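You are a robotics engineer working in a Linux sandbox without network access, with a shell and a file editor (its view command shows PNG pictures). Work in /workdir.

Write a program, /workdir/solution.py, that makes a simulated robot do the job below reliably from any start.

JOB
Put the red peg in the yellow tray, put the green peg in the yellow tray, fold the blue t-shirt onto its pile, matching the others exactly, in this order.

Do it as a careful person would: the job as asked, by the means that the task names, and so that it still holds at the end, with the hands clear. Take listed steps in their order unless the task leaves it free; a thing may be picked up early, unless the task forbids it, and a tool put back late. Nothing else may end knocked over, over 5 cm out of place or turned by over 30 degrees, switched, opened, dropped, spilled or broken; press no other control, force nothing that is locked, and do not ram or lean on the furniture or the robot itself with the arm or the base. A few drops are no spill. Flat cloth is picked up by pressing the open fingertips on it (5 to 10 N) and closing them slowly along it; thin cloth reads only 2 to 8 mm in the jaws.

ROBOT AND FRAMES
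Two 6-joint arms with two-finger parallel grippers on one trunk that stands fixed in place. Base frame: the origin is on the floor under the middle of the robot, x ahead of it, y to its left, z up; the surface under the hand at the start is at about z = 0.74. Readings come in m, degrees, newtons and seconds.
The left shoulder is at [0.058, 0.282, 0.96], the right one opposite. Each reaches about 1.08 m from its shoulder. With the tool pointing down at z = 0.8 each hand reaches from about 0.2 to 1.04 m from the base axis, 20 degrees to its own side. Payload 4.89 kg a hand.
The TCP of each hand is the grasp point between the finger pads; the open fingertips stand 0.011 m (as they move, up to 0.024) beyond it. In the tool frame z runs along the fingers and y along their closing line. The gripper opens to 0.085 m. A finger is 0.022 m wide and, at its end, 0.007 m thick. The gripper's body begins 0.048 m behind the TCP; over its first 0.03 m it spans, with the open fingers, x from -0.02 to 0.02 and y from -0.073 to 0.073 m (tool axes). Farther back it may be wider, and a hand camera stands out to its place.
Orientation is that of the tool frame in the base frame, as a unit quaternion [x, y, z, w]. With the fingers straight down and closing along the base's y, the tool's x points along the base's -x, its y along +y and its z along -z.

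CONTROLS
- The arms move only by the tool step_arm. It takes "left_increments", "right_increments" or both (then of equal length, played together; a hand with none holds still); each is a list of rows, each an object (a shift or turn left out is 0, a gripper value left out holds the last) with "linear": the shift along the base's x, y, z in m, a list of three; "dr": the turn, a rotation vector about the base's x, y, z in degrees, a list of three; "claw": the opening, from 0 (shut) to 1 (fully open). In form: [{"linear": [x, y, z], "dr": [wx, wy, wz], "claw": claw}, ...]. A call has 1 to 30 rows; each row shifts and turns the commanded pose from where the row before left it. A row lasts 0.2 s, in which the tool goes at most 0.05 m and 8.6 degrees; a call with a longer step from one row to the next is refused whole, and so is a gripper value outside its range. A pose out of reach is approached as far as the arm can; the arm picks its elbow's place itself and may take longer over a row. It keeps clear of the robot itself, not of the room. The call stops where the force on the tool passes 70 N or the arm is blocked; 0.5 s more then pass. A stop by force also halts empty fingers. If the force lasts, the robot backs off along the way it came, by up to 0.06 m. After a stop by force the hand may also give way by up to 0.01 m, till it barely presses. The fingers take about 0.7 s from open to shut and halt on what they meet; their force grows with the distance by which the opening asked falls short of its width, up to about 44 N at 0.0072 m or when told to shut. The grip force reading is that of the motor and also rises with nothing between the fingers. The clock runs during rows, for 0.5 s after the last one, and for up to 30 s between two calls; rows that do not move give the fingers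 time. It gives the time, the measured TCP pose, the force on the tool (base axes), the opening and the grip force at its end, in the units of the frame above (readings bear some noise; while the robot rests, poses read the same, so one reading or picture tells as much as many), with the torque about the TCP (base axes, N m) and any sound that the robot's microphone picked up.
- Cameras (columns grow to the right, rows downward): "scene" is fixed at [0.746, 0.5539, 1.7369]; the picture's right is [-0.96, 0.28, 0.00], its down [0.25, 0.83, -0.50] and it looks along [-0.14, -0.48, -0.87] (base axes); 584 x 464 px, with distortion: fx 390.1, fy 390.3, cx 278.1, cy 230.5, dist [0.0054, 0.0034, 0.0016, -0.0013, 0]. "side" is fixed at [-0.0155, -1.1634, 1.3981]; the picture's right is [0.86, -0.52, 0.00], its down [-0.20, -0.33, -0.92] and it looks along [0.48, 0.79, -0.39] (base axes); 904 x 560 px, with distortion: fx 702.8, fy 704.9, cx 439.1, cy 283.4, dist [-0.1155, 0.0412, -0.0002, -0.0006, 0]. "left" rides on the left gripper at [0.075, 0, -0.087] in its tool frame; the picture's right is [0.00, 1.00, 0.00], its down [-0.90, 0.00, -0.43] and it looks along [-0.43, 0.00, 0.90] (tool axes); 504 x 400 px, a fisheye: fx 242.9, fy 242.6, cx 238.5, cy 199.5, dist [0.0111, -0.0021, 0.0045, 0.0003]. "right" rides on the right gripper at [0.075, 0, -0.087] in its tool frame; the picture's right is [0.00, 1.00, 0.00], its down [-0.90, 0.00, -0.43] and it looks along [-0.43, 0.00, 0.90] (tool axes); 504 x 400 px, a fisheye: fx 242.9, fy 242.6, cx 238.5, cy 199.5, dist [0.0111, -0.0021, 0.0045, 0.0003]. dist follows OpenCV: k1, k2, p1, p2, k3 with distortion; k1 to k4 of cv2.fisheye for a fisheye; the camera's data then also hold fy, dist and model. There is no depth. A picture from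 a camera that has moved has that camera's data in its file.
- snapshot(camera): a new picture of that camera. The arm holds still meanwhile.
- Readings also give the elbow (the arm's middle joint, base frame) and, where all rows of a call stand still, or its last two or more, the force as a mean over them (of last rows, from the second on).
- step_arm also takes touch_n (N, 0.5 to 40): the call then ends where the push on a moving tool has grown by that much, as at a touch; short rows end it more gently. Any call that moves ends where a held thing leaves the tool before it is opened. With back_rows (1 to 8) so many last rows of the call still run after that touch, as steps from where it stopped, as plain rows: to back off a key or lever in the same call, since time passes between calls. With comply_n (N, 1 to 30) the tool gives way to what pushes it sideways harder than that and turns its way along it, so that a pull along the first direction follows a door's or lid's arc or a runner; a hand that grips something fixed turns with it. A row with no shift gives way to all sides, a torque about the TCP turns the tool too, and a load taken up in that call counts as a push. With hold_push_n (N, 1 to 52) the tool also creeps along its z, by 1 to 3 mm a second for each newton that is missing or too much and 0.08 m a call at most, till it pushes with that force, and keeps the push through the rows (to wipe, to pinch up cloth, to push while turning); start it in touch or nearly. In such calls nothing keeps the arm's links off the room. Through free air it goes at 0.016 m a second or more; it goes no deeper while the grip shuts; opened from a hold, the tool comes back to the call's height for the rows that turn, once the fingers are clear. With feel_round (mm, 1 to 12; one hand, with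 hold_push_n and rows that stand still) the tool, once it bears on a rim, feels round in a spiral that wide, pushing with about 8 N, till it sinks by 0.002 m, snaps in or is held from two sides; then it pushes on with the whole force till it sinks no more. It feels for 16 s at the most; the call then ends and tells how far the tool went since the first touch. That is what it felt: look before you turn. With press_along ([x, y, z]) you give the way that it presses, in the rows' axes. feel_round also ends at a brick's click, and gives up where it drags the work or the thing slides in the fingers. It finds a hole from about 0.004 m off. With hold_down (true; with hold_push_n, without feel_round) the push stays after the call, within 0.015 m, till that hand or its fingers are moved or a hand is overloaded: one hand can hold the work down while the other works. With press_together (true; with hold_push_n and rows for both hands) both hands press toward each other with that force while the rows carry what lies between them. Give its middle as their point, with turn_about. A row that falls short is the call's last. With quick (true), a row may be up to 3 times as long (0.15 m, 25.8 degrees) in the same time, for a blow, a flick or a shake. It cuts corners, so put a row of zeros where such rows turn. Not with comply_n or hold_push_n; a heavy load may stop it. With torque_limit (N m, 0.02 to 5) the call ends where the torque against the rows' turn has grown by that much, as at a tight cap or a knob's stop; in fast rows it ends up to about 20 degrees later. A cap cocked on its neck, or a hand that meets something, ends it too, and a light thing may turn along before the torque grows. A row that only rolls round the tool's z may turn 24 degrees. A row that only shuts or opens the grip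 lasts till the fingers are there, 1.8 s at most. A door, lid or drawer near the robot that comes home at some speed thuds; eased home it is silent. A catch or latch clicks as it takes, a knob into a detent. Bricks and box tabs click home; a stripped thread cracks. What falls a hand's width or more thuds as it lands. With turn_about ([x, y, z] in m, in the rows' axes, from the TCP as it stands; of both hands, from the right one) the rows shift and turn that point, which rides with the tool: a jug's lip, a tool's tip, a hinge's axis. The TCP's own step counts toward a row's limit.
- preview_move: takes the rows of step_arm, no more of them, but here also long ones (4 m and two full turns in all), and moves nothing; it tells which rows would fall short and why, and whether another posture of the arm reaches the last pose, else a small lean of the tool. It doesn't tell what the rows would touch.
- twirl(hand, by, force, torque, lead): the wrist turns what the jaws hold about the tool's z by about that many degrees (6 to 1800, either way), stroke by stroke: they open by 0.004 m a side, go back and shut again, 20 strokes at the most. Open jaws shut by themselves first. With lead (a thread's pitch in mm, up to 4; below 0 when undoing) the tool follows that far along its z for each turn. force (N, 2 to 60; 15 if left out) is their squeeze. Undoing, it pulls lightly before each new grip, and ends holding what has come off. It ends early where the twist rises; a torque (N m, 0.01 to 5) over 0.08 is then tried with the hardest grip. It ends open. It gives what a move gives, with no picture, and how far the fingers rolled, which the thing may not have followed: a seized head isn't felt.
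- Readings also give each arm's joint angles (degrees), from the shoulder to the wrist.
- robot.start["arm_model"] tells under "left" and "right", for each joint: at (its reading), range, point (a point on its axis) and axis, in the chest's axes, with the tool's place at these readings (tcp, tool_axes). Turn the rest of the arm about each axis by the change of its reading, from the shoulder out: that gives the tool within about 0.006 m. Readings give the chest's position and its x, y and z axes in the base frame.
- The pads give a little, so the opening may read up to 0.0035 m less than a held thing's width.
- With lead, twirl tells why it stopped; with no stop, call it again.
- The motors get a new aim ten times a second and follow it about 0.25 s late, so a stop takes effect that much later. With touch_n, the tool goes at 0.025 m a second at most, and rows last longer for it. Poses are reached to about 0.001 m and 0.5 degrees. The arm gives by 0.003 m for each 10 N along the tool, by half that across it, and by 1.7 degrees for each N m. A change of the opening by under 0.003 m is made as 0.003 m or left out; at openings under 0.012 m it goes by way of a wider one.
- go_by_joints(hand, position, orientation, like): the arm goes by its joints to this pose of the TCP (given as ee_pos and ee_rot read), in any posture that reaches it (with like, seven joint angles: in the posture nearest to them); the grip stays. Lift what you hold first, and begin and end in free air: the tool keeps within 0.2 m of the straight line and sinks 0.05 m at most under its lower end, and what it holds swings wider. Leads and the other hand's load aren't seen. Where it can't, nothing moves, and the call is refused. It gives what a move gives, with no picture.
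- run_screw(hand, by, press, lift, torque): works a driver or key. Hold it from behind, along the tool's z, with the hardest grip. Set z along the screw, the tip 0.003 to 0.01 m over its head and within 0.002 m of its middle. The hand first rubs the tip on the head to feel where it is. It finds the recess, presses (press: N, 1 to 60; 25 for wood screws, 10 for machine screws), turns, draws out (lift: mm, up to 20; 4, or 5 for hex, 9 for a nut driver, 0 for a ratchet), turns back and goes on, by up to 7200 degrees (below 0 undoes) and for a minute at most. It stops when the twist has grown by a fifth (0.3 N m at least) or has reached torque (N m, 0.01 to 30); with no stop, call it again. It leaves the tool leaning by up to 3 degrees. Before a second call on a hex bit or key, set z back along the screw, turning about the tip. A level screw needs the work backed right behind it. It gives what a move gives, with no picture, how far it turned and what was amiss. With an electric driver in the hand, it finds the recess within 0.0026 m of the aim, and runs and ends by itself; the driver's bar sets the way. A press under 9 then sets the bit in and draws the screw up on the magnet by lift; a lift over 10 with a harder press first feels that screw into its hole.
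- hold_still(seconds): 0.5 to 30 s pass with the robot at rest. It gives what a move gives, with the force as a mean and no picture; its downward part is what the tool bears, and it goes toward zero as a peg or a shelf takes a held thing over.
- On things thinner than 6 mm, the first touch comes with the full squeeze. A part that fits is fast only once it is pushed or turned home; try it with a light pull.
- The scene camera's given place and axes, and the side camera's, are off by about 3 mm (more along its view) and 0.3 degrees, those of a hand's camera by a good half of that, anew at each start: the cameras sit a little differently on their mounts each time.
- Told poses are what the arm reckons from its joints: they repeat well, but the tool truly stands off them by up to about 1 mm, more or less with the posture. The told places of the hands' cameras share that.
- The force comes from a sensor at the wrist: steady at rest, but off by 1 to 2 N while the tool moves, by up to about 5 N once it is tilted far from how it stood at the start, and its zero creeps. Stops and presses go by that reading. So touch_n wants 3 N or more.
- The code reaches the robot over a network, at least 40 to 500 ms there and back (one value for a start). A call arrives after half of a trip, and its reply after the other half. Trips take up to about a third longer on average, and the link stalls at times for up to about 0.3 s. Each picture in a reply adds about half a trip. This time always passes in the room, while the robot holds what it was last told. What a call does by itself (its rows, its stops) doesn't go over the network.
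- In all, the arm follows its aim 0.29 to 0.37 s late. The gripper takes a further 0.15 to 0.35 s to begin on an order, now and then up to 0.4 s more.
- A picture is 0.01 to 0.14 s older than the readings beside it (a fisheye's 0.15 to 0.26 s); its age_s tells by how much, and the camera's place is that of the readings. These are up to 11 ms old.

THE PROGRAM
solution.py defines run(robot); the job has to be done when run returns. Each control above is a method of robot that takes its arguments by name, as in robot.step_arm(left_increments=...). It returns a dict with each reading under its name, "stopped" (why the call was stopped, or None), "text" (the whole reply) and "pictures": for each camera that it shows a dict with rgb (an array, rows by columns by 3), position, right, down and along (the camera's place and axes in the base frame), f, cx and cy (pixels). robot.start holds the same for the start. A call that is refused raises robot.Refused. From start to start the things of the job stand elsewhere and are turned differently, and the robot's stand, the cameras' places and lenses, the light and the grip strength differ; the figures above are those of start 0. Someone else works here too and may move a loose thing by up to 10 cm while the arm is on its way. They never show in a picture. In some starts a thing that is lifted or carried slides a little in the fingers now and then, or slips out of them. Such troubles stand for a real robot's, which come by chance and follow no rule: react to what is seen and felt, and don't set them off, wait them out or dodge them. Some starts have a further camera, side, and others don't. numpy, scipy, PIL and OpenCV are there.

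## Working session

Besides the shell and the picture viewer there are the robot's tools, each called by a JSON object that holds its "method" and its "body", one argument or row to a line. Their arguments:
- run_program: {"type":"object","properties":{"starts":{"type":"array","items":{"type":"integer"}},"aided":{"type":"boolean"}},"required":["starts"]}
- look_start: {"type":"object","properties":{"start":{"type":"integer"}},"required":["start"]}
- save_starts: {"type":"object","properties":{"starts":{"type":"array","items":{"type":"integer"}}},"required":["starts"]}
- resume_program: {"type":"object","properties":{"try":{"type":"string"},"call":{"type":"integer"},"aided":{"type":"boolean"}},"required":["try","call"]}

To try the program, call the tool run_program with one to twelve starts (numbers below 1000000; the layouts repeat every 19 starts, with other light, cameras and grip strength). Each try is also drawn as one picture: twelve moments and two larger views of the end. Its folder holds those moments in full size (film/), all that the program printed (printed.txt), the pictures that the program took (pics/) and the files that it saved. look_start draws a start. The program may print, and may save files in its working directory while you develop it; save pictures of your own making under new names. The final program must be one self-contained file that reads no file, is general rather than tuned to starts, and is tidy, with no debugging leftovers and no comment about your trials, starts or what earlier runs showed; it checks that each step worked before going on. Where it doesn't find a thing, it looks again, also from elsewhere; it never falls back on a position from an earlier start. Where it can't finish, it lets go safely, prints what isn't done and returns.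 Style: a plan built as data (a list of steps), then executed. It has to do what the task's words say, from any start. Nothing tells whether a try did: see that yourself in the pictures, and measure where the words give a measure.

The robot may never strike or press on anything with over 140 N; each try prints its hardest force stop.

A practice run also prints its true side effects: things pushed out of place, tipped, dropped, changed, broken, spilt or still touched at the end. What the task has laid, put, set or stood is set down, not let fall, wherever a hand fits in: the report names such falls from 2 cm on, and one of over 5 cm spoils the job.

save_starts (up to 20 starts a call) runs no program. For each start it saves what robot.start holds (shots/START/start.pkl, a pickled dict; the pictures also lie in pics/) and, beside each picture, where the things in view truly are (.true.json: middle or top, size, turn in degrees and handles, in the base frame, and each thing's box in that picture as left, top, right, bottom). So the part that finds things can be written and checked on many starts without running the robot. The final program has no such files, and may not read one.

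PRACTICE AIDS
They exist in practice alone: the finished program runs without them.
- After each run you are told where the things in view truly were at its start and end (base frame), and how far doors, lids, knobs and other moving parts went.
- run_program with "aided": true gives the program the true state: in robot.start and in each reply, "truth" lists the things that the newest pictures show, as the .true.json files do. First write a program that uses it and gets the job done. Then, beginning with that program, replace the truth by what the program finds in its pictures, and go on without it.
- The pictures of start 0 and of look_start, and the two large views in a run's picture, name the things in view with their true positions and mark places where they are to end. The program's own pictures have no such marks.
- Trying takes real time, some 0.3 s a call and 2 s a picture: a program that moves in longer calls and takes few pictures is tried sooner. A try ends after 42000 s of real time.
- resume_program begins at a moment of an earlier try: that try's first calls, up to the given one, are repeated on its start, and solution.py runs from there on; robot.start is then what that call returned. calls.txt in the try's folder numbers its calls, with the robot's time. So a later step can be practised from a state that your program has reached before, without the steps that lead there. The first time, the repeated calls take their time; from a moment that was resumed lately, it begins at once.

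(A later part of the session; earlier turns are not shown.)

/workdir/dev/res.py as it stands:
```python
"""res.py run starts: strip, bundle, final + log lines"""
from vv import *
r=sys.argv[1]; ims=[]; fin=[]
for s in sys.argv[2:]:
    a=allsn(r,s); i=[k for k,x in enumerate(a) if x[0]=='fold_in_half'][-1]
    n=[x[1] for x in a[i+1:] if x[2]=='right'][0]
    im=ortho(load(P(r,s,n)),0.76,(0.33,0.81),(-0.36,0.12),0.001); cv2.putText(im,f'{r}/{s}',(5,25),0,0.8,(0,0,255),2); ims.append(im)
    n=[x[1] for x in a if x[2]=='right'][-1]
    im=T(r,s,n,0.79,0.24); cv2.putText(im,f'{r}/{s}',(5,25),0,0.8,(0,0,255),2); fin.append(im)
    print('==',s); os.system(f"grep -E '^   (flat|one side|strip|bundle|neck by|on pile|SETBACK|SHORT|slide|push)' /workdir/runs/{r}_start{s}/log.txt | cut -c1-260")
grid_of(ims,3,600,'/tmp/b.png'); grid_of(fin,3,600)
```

```bash
cd /workdir; sed -n '/STAGE check_half_fold/,$p' runs/027_start24/log.txt | cut -c1-330; cd dev; python3 -u res.py 027 26 28 29 30 35 | grep -v SHORT | cut -c1-210
```

```text
STAGE check_half_fold
109 [overview<search<look_at_shirt] t=212.2 rows=15 wall=29 stop=None | l [0.597, 0.299, 1.33] F [0.1, -0.7, 0.2] w 0.0852 ff 0.0 | r [0.6, -0.281, 1.33] F [-0.1, 0.5, 0.1] w 0.0852 ff 0.1
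110 snap left
111 snap right
   bundle [0.552 0.041] -88.1 hem [ 0.296 -0.002] lengths [0.318, 0.346, 0.344, 0.359, 0.34] widths [[-0.144, 0.141], [-0.141, 0.141], [-0.143, 0.142], [-0.142, 0.142], [-0.143, 0.143]]
   neck by print [ 0.344 -0.009]
STAGE slide_bundle
   slide 0.0
STAGE bring_pile_near
   push 0.0
STAGE lay_on_pile
112 [overview<search<look_at_shirt] t=213.5 rows=1 wall=2 stop=None | l [0.598, 0.299, 1.33] F [0.0, -0.7, 0.2] w 0.0852 ff 0.0 | r [0.6, -0.281, 1.33] F [0.2, 0.3, 0.2] w 0.0852 ff 0.1
113 snap left
114 snap right
   pile Box([0.5101, -0.5093], 5.2, [0.3542, 0.2793]) -> Box([0.5128, -0.5087], 5.0, [0.3562, 0.2791])
   grip left [ 0.682 -0.224  0.763] [ -88.   14. -119.]
      left overhang 0.01 opening 0.058
   grip right [ 0.437 -0.236  0.762] [-88.   7.   2.]
      right overhang 0.005 opening 0.055
115 [carry<take_cloth<lay_on_pile] t=218.6 rows=16 wall=13 stop=None | l [0.679, -0.224, 0.804] F [1.2, -0.5, -0.4] w 0.058 ff 0.0 | r [0.437, -0.237, 0.803] F [-0.8, 0.5, 1.2] w 0.0552 ff 0.1
116 [carry<take_cloth<lay_on_pile] t=219.9 rows=3 wall=34 stop=None | l [0.679, -0.224, 0.766] F [0.4, 0.3, 3.3] w 0.0584 ff 1.4 | r [0.438, -0.237, 0.764] F [-1.4, -0.2, 6.4] w 0.0552 ff 1.4
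117 [take_cloth<lay_on_pile] t=225.2 rows=11 wall=350 stop=None | l [0.663, -0.224, 0.772] F [0.4, 0.8, 6.9] w 0.0104 ff 31.6 | r [0.453, -0.236, 0.769] F [-0.2, 0.6, 7.5] w 0.0072 ff 19.5
118 [carry<lay_on_pile] t=229.0 rows=11 wall=241 stop=None | l [0.653, -0.052, 1.142] F [-0.1, -0.9, -1.2] w 0.0096 ff 29.1 | r [0.452, -0.059, 1.141] F [0.8, 0.0, -0.3] w 0.0068 ff 17.8
119 [carry<lay_on_pile] t=232.6 rows=15 wall=225 stop=stopped in row 15 (left hand): the arm was blocked (arm near the other arm); the commanded pose is now the measured one | l [0.353, -0.378, 1.124] F [0.6, -3.6, -0.2] w 0.0092 ff 27.7 | r [0.343, -0.589, 1.122] F [0.3, 2.1, -1.2] w 0.0068 ff 18.1
   SHORT 0.053 left joints allow a turn about the tool's z of: [230.0, -120.0] / right joints allow a turn about the tool's z of: [220.0, -120.0]
   SETBACK lay the shirt on the pile the arms did not get where they had to
120 [let_go_safely] t=234.7 rows=8 wall=139 stop=None | l [0.354, -0.376, 0.895] F [0.4, -3.5, -0.9] w 0.0092 ff 27.1 | r [0.344, -0.588, 0.884] F [0.3, 2.8, 0.3] w 0.0068 ff 17.4
   SHORT 0.074 left hand out of reach, approached as far as the arm can: row 7 (row 7: the arm would meet the other arm; short by 0.037 m and 0.0 degrees) / right hand out of reach, approached as far as the arm can: row 7 (row 7: the arm would meet the other arm; short by 0.025 m and 0.0 degrees) / left joints allow a turn about
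121 [release<let_go_safely] t=236.6 rows=3 wall=105 stop=None | l [0.346, -0.351, 0.964] F [0.8, -0.8, -0.6] w 0.0404 ff 0.0 | r [0.344, -0.589, 0.954] F [-0.3, 0.1, -0.4] w 0.04 ff 0.1
STAGE check_half_fold
122 [overview<search<look_at_shirt] t=240.7 rows=17 wall=31 stop=None | l [0.6, 0.3, 1.33] F [-0.3, -0.4, 0.5] w 0.0852 ff 0.1 | r [0.598, -0.279, 1.33] F [-0.2, -0.2, -0.1] w 0.0852 ff 0.1
123 snap left
124 snap right
125 [overview<search<look_at_shirt] t=242.5 rows=4 wall=5 stop=None | l [0.651, 0.129, 1.33] F [0.6, -0.9, -0.1] w 0.0852 ff 0.0 | r [0.649, -0.45, 1.329] F [0.7, 0.7, -0.5] w 0.0852 ff 0.0
126 snap left
127 snap right
128 [overview<search<look_at_shirt] t=244.7 rows=6 wall=7 stop=None | l [0.49, 0.33, 1.329] F [0.4, -0.8, -0.1] w 0.0852 ff 0.1 | r [0.489, -0.25, 1.33] F [0.3, -0.1, -0.2] w 0.0852 ff 0.1
129 snap left
130 snap right
   SETBACK check the half fold cannot see the shirtTraceback (most recent call last):
  File "/workdir/dev/res.py", line 5, in <module>
    a=allsn(r,s); i=[k for k,x in enumerate(a) if x[0]=='fold_in_half'][-1]
                    ~~~~~~~~~~~~~~~~~~~~~~~~~~~~~~~~~~~~~~~~~~~~~~~~~~~^^^^
IndexError: list index out of range
```

View /workdir/runs/027_start24/film.png

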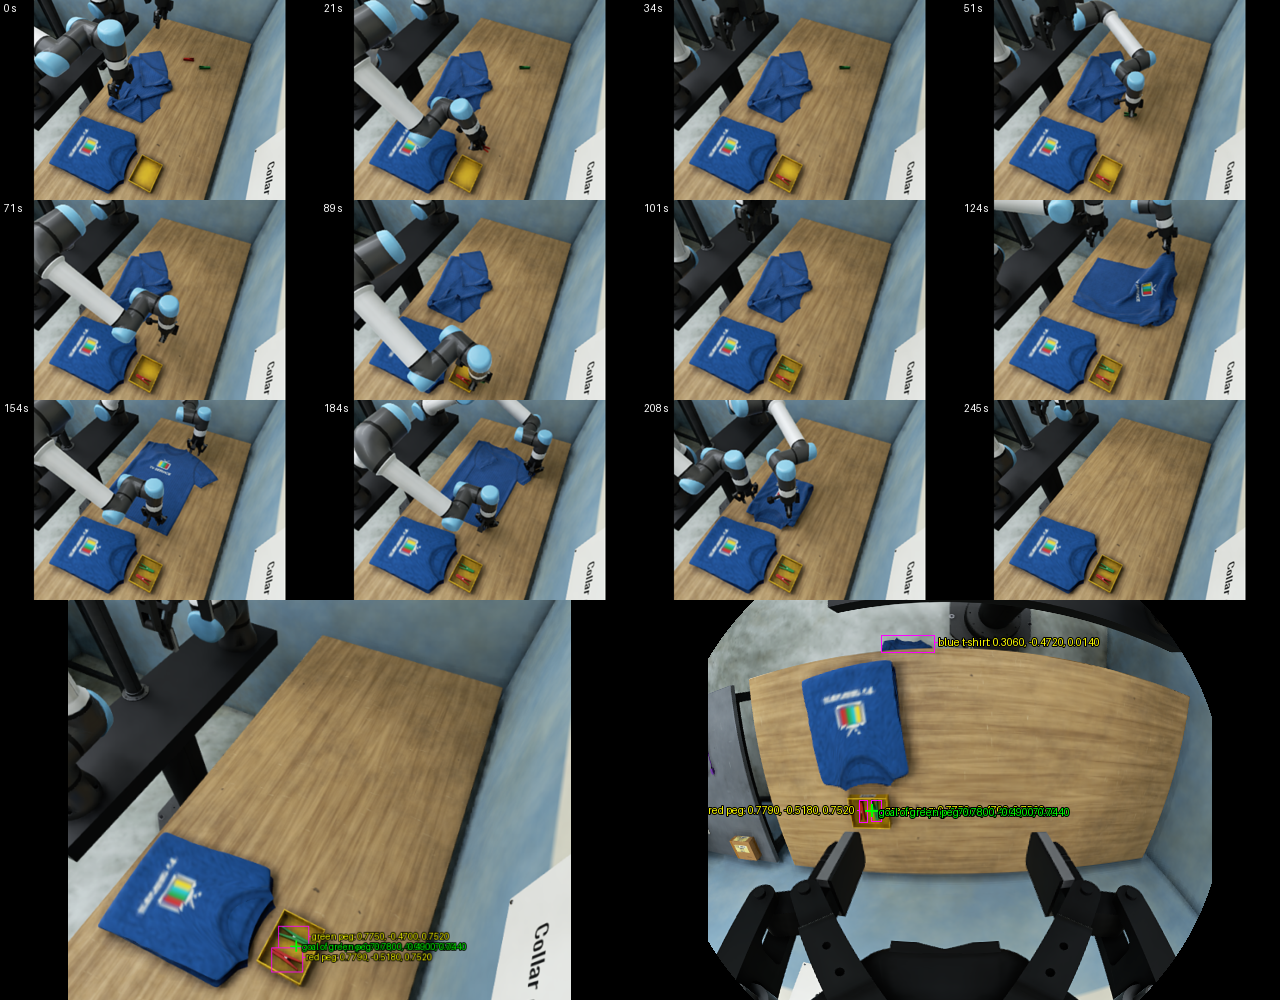

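View /tmp/a.png

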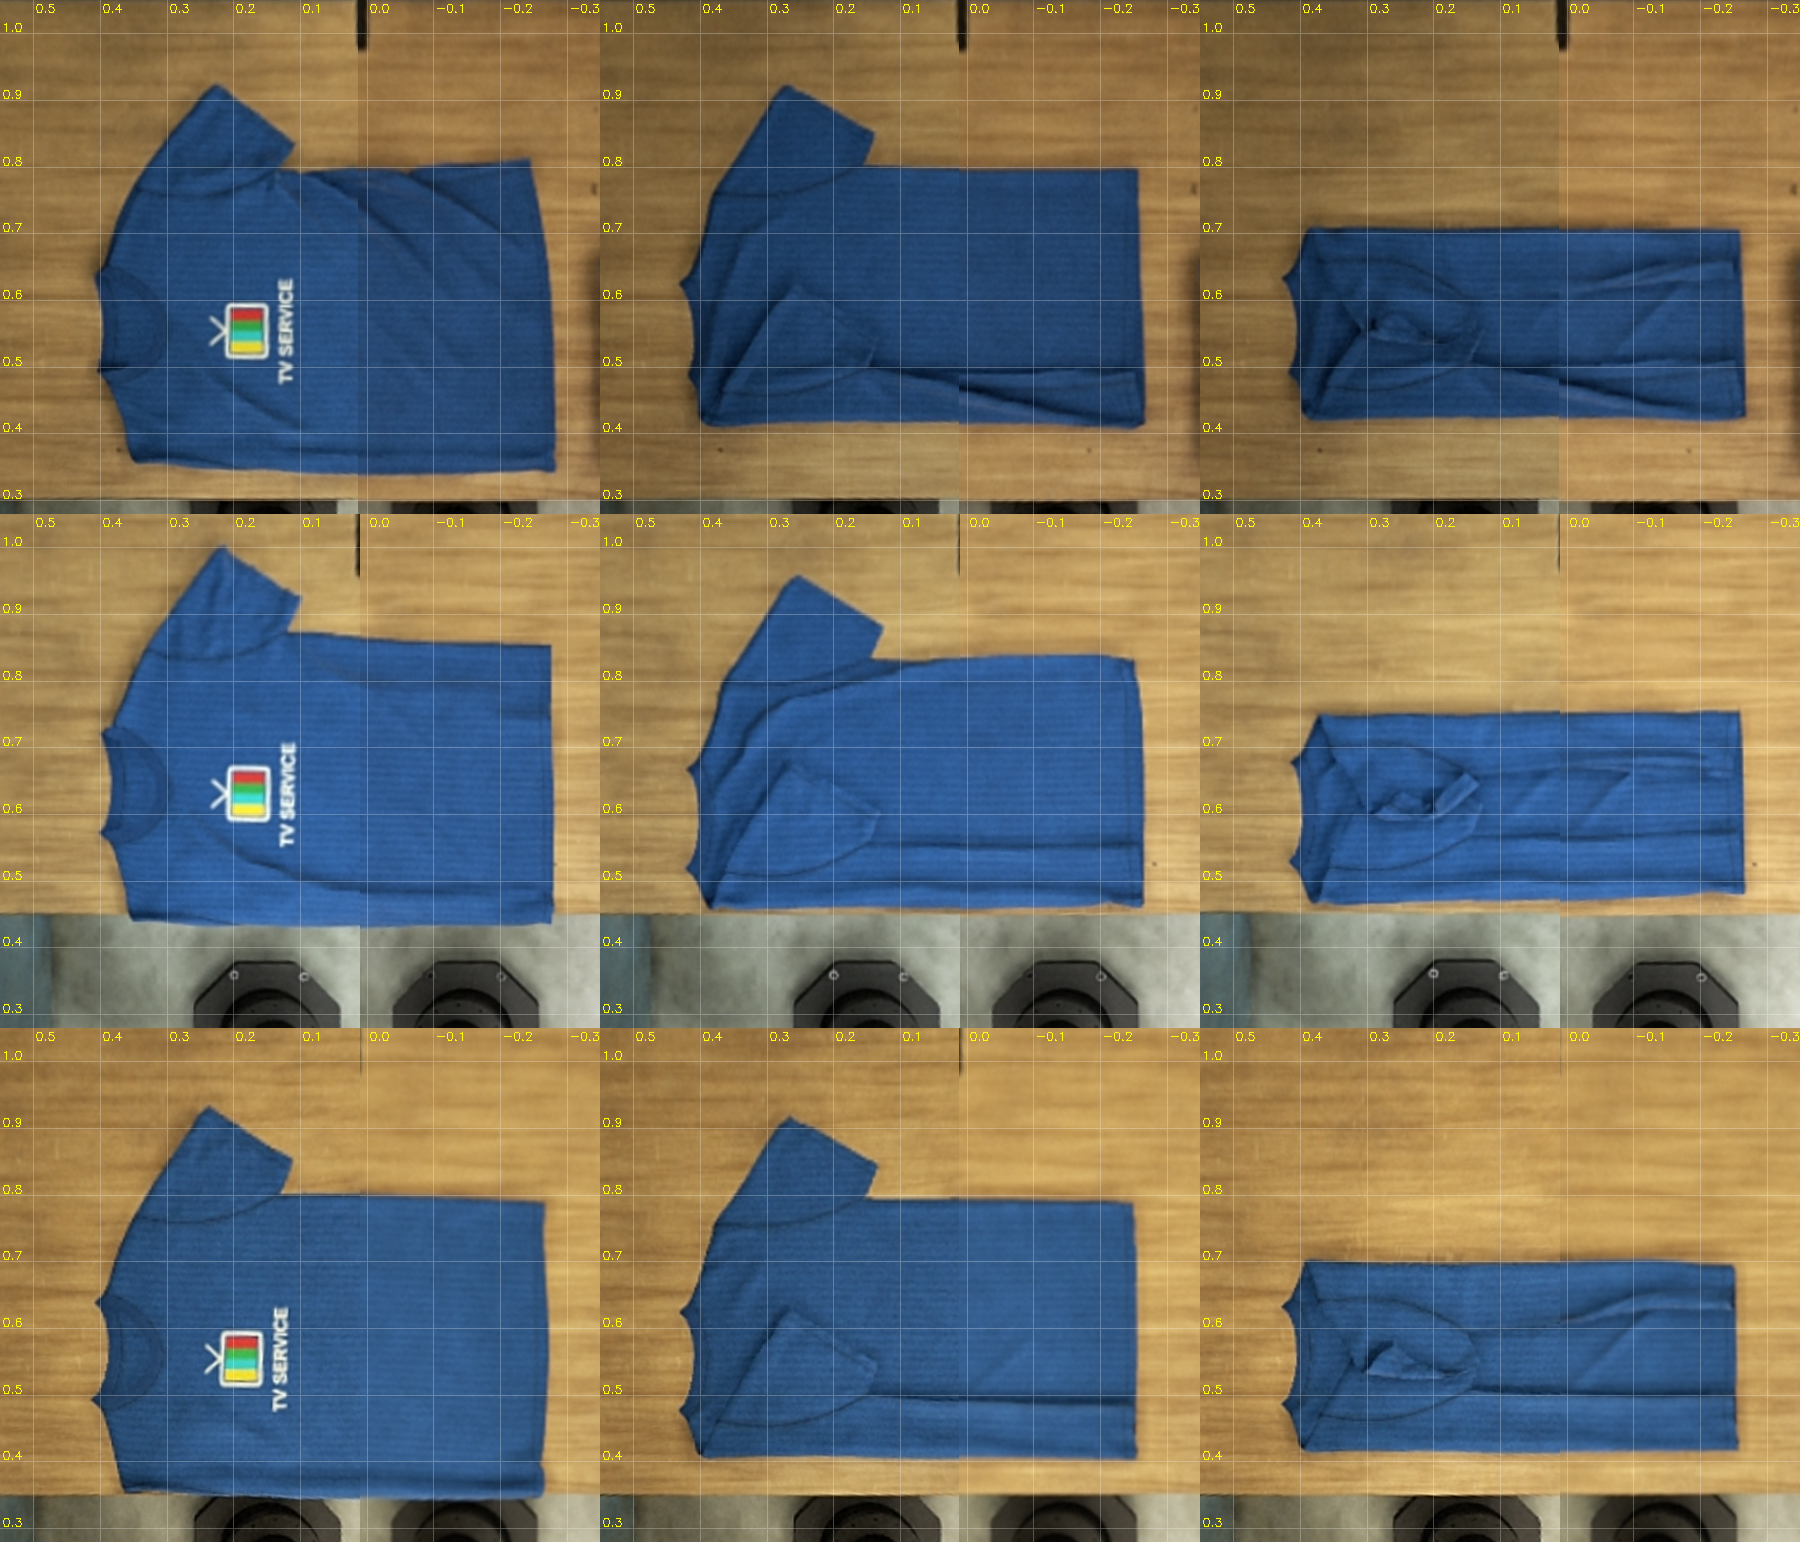

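```bash
cd /workdir; ls dev; wc -l dev/p*.py
```

```text
air.sh
build.sh
dry.py
dryf.py
e1.py
e10.py
e11.py
e12.py
e13.py
e14.py
e15.py
e16.py
e17.py
e2.py
e3.py
e3_full.py
e4.py
e5.py
e6.py
e7.py
e8.py
e9.py
e_pegs.py
etmp.py
f.py
final.sh
fl.py
geo.py
heaps.py
kin.py
lib0.py
montage0.py
offline.py
p0_dev.py
p1_base.py
p2_see.py
p2b_shape.py
p3_pegs.py
p3_pegs_020.txt
p4_shirt.py
p4_shirt_010.txt
p4_shirt_011.txt
p4_shirt_012.txt
p4_shirt_013.txt
p4_shirt_015.txt
p4_shirt_017.txt
p4_shirt_018.txt
p4_shirt_020.txt
p4_shirt_022.txt
p4_shirt_023.txt
p5_plan.py
res.py
sheet.py
show.py
stages.py
t1.py
t2.py
tips.py
v1.py
v2.py
v3.py
vv.py
   36 dev/p0_dev.py
  183 dev/p1_base.py
  147 dev/p2_see.py
   86 dev/p2b_shape.py
  234 dev/p3_pegs.py
  533 dev/p4_shirt.py
   64 dev/p5_plan.py
 1283 total
```

```bash
cd /workdir; cat dev/p1_base.py dev/p5_plan.py
```

```text
"""Put two pegs in a tray, then fold a t-shirt onto its pile.

Lengths are in metres and angles in degrees, all in the base frame. A heading
is an angle about the vertical, counted from the x axis.
"""
from collections import namedtuple

import cv2
import numpy as np
from scipy.ndimage import map_coordinates
from scipy.optimize import minimize
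from scipy.spatial.transform import Rotation
from scipy.stats import theilslopes

HANDS = ("left", "right")
TABLE = 0.74
TIPS = 0.024  # how far the nearly shut fingertips stand beyond the TCP
OPENING = 0.085
MOST_LEAN = 76.0
ROW_SHIFT, ROW_TURN, CALL_ROWS = 0.049, 8.5, 30


class Unfinished(Exception):
    """A step could not be completed."""


def expect(condition, flaw):
    if not condition or INJECT(flaw):  # dev
        raise Unfinished(flaw)  # dev
    if not condition:
        raise Unfinished(flaw)


# ---------------------------------------------------------------- geometry

def way(heading):
    return np.array([np.cos(np.radians(heading)), np.sin(np.radians(heading))])


def heading_of(vector):
    return float(np.degrees(np.arctan2(vector[1], vector[0])))


def wrap(angle, period=360.0):
    return (angle + period / 2) % period - period / 2


def at(point, z):
    return np.array([point[0], point[1], z])


def length(vector):
    return float(np.linalg.norm(vector))


class Frame:
    """Level axes at a point: the first along a heading, the second to its left."""

    def __init__(self, origin, heading):
        self.origin, self.heading = np.array(origin[:2], float), heading
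        self.axes = np.array([way(heading), way(heading + 90)])

    def point(self, along, left=0.0):
        return self.origin + np.array([along, left]) @ self.axes

    def local(self, points):
        return (np.asarray(points) - self.origin) @ self.axes.T


def tool(yaw=0.0, lean=0.0, toward=0.0):
    """Fingers down and closing across the heading yaw, their tips leaned toward a heading."""
    tilt = Rotation.from_rotvec(np.radians(lean) * np.append(way(toward - 90), 0))
    return tilt * Rotation.from_euler("z", yaw, degrees=True) * Rotation.from_quat([0, 1, 0, 0])


def arm_base(hand):
    return np.array([0.06, 0.42 if hand == "left" else -0.42, 0.96])


def reaches(hand, pos, rot, spare=0.022):
    """Whether upper arm and forearm span the way to this tool pose with this much to spare."""
    fingers = rot.apply([0, 0, 1])
    wrist = pos - 0.242 * fingers - arm_base(hand)
    swing = np.degrees(np.arcsin(min(0.134 / length(wrist[:2]), 1)))
    plane = heading_of(wrist) + (swing if hand == "left" else -swing)
    link = np.cross(fingers, np.append(way(plane + 90), 0))
    forearm_end = wrist - 0.1 * link / length(link)
    return np.hypot(forearm_end[:2] @ way(plane), forearm_end[2]) <= 0.817 - spare


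def longest_lean(hand, pos):
    """The lean, and the heading of it, with which the hand reaches farthest toward pos."""
    offset = pos - arm_base(hand)
    return min(70 + heading_of((length(offset[:2]), offset[2])), MOST_LEAN), heading_of(offset)


def leaned(hand, pos, yaw, lean=0.0, toward=0.0, spare=0.022, beyond=0.0):
    """The given tool orientation, leaned outward as far as the arm needs to bring a point this far
    beyond the TCP to pos, or None."""
    most, outward = longest_lean(hand, pos)
    for share in np.linspace(0, 1, 39):
        total = (1 - share) * lean * way(toward) + share * most * way(outward)
        rot = tool(yaw, length(total), heading_of(total))
        if reaches(hand, pos - beyond * rot.apply([0, 0, 1]), rot, spare):
            return rot
    return None


# ---------------------------------------------------------------- motion

Aim = namedtuple("Aim", "pos rot claw", defaults=(None, None, None))


def claw(width):
    return min(width / OPENING, 1.0)


class Arms:
    """Moves the hands through aims and keeps track of their commanded poses."""

    def __init__(self, robot):
        self.robot = robot
        self.reading = robot.start
        self.pos, self.rot, self.missed = {}, {}, 0.0
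        self.take_readings()

    def take_readings(self):
        for hand in HANDS:
            self.pos[hand] = np.array(self.reading[hand + "_ee_pos"])
            self.rot[hand] = Rotation.from_quat(self.reading[hand + "_ee_rot"])

    def width(self, hand):
        return self.reading[hand + "_grip_width"]

    def squeeze(self, hand):
        return self.reading[hand + "_finger_force"]

    def force(self, hand):
        return np.array(self.reading[hand + "_ft_force"])

    def move(self, paths, step=ROW_SHIFT, **options):
        """Take the hands through their lists of aims, in step. True if they arrived."""
        swivel = ROW_TURN * max(step / ROW_SHIFT, 1)
        if step > ROW_SHIFT:
            options["quick"] = True
        rows = {hand: [] for hand in paths}
        pos, rot = dict(self.pos), dict(self.rot)
        for aims in zip(*paths.values()):
            legs = {}
            for hand, aim in zip(paths, aims):
                shift = np.zeros(3) if aim.pos is None else aim.pos - pos[hand]
                turn = Rotation.identity() if aim.rot is None else aim.rot * rot[hand].inv()
                pos[hand], rot[hand] = pos[hand] + shift, turn * rot[hand]
                legs[hand] = shift, turn.as_rotvec(degrees=True), aim.claw
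            count = max(1, *(int(np.ceil(max(length(shift) / step, length(turn) / swivel)))
                             for shift, turn, _ in legs.values()))
            for hand, (shift, turn, opening) in legs.items():
                row = {"linear": (shift / count).tolist(), "dr": (turn / count).tolist()}
                rows[hand] += [row if opening is None else {**row, "claw": opening}] * count
        for first in range(0, len(next(iter(rows.values()))), CALL_ROWS):
            wall = time.time()  # dev
            self.reading = self.robot.step_arm(
                **{hand + "_increments": rows[hand][first:first + CALL_ROWS] for hand in paths}, **options)
            log_call(self.reading, wall, len(rows[hand]))  # dev
            if self.reading["stopped"]:
                break
        self.missed = max(length(pos[hand] - self.reading[hand + "_ee_pos"]) for hand in paths)
        if self.reading["stopped"] or self.missed > 0.012:
            log("   SHORT", round(self.missed, 3), " / ".join(l for l in self.reading["text"].splitlines() if "short" in l or "joints allow" in l or "reach" in l)[:400])  # dev
            self.take_readings()
            return False
        self.pos, self.rot = pos, rot
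        return True

    def go(self, hand, *aims, **options):
        return self.move({hand: aims}, **options)

    def picture(self, camera):
        reply = self.robot.snapshot(camera=camera)
        log_snap(reply, camera)  # dev
        return reply["pictures"][camera]


# ---------------------------------------------------------------- the plan

Step = namedtuple("Step", "name action fallback", defaults=(None,))  # fallback: where to go on after a failure

PLAN = [
    Step("survey the table", survey),
    Step("put the red peg in the tray", lambda job: put_peg_in_tray(job, "red")),
    Step("put the green peg in the tray", lambda job: put_peg_in_tray(job, "green")),
    Step("spread the shirt", spread_shirt, "spread the shirt"),
    Step("check that it lies flat", check_flat, "spread the shirt"),
    Step("fold the first side", fold_first_side, "check that it lies flat"),
    Step("check the first fold", check_first_fold, "spread the shirt"),
    Step("fold the second side", fold_second_side, "check the first fold"),
    Step("check the second fold", check_second_fold, "spread the shirt"),
    Step("fold the shirt in half", fold_in_half, "check the second fold"),
    Step("check the half fold", check_half_fold),
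    Step("slide the shirt within reach", slide_bundle, "check the half fold"),
    Step("slide the pile within reach", bring_pile_near, "check the half fold"),
    Step("lay the shirt on the pile", lay_on_pile, "check the half fold"),
    Step("slide the pile back", put_pile_back),
    Step("check the result", check_result),
]
MOST_SETBACKS = 4


def let_go_safely(job):
    """Lay down whatever the hands hold, drawing it toward the front edge, then open and raise them."""
    arms = job.arms
    arms.take_readings()
    holding = [hand for hand in HANDS if arms.width(hand) < 0.03]
    if not holding:
        return
    paths = {}
    for hand in holding:
        x, y, z = fingertips(arms, hand)
        descent = max(z - PILE_TOP - 0.02, 0)
        x = max(x - 0.8 * descent, min(x, job.table.near + 0.1))
        paths[hand] = [hold(hand, at((x, y), z - descent), *angles_of(arms.rot[hand]))]
    arms.move(paths, 0.04)
    release(job, *holding)


def run(robot):
    job = Job(robot)
    names = [step.name for step in PLAN]
    index = setbacks = 0
    index = BEGIN(job)  # dev
    while index < len(PLAN):
        step = PLAN[index]
        try:
            DEV["stage"] = {"<lambda>": "pegs"}.get(step.action.__name__, step.action.__name__); log("STAGE", DEV["stage"])  # dev
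            if V.get("stop") == DEV["stage"] and not V.get("inject"): return  # dev
            step.action(job)
            index += 1
        except (Unfinished, robot.Refused) as trouble:
            print(f"Could not {step.name}: {trouble}.")
            log("   SETBACK", step.name, trouble)  # dev
            let_go_safely(job)
            setbacks += 1
            if step.fallback is None or setbacks > MOST_SETBACKS:
                print("Not done: " + "; ".join(names[index:]) + ".")
                return
            index = names.index(step.fallback)
    print("Both pegs are in the tray and the shirt is folded on its pile.")
```

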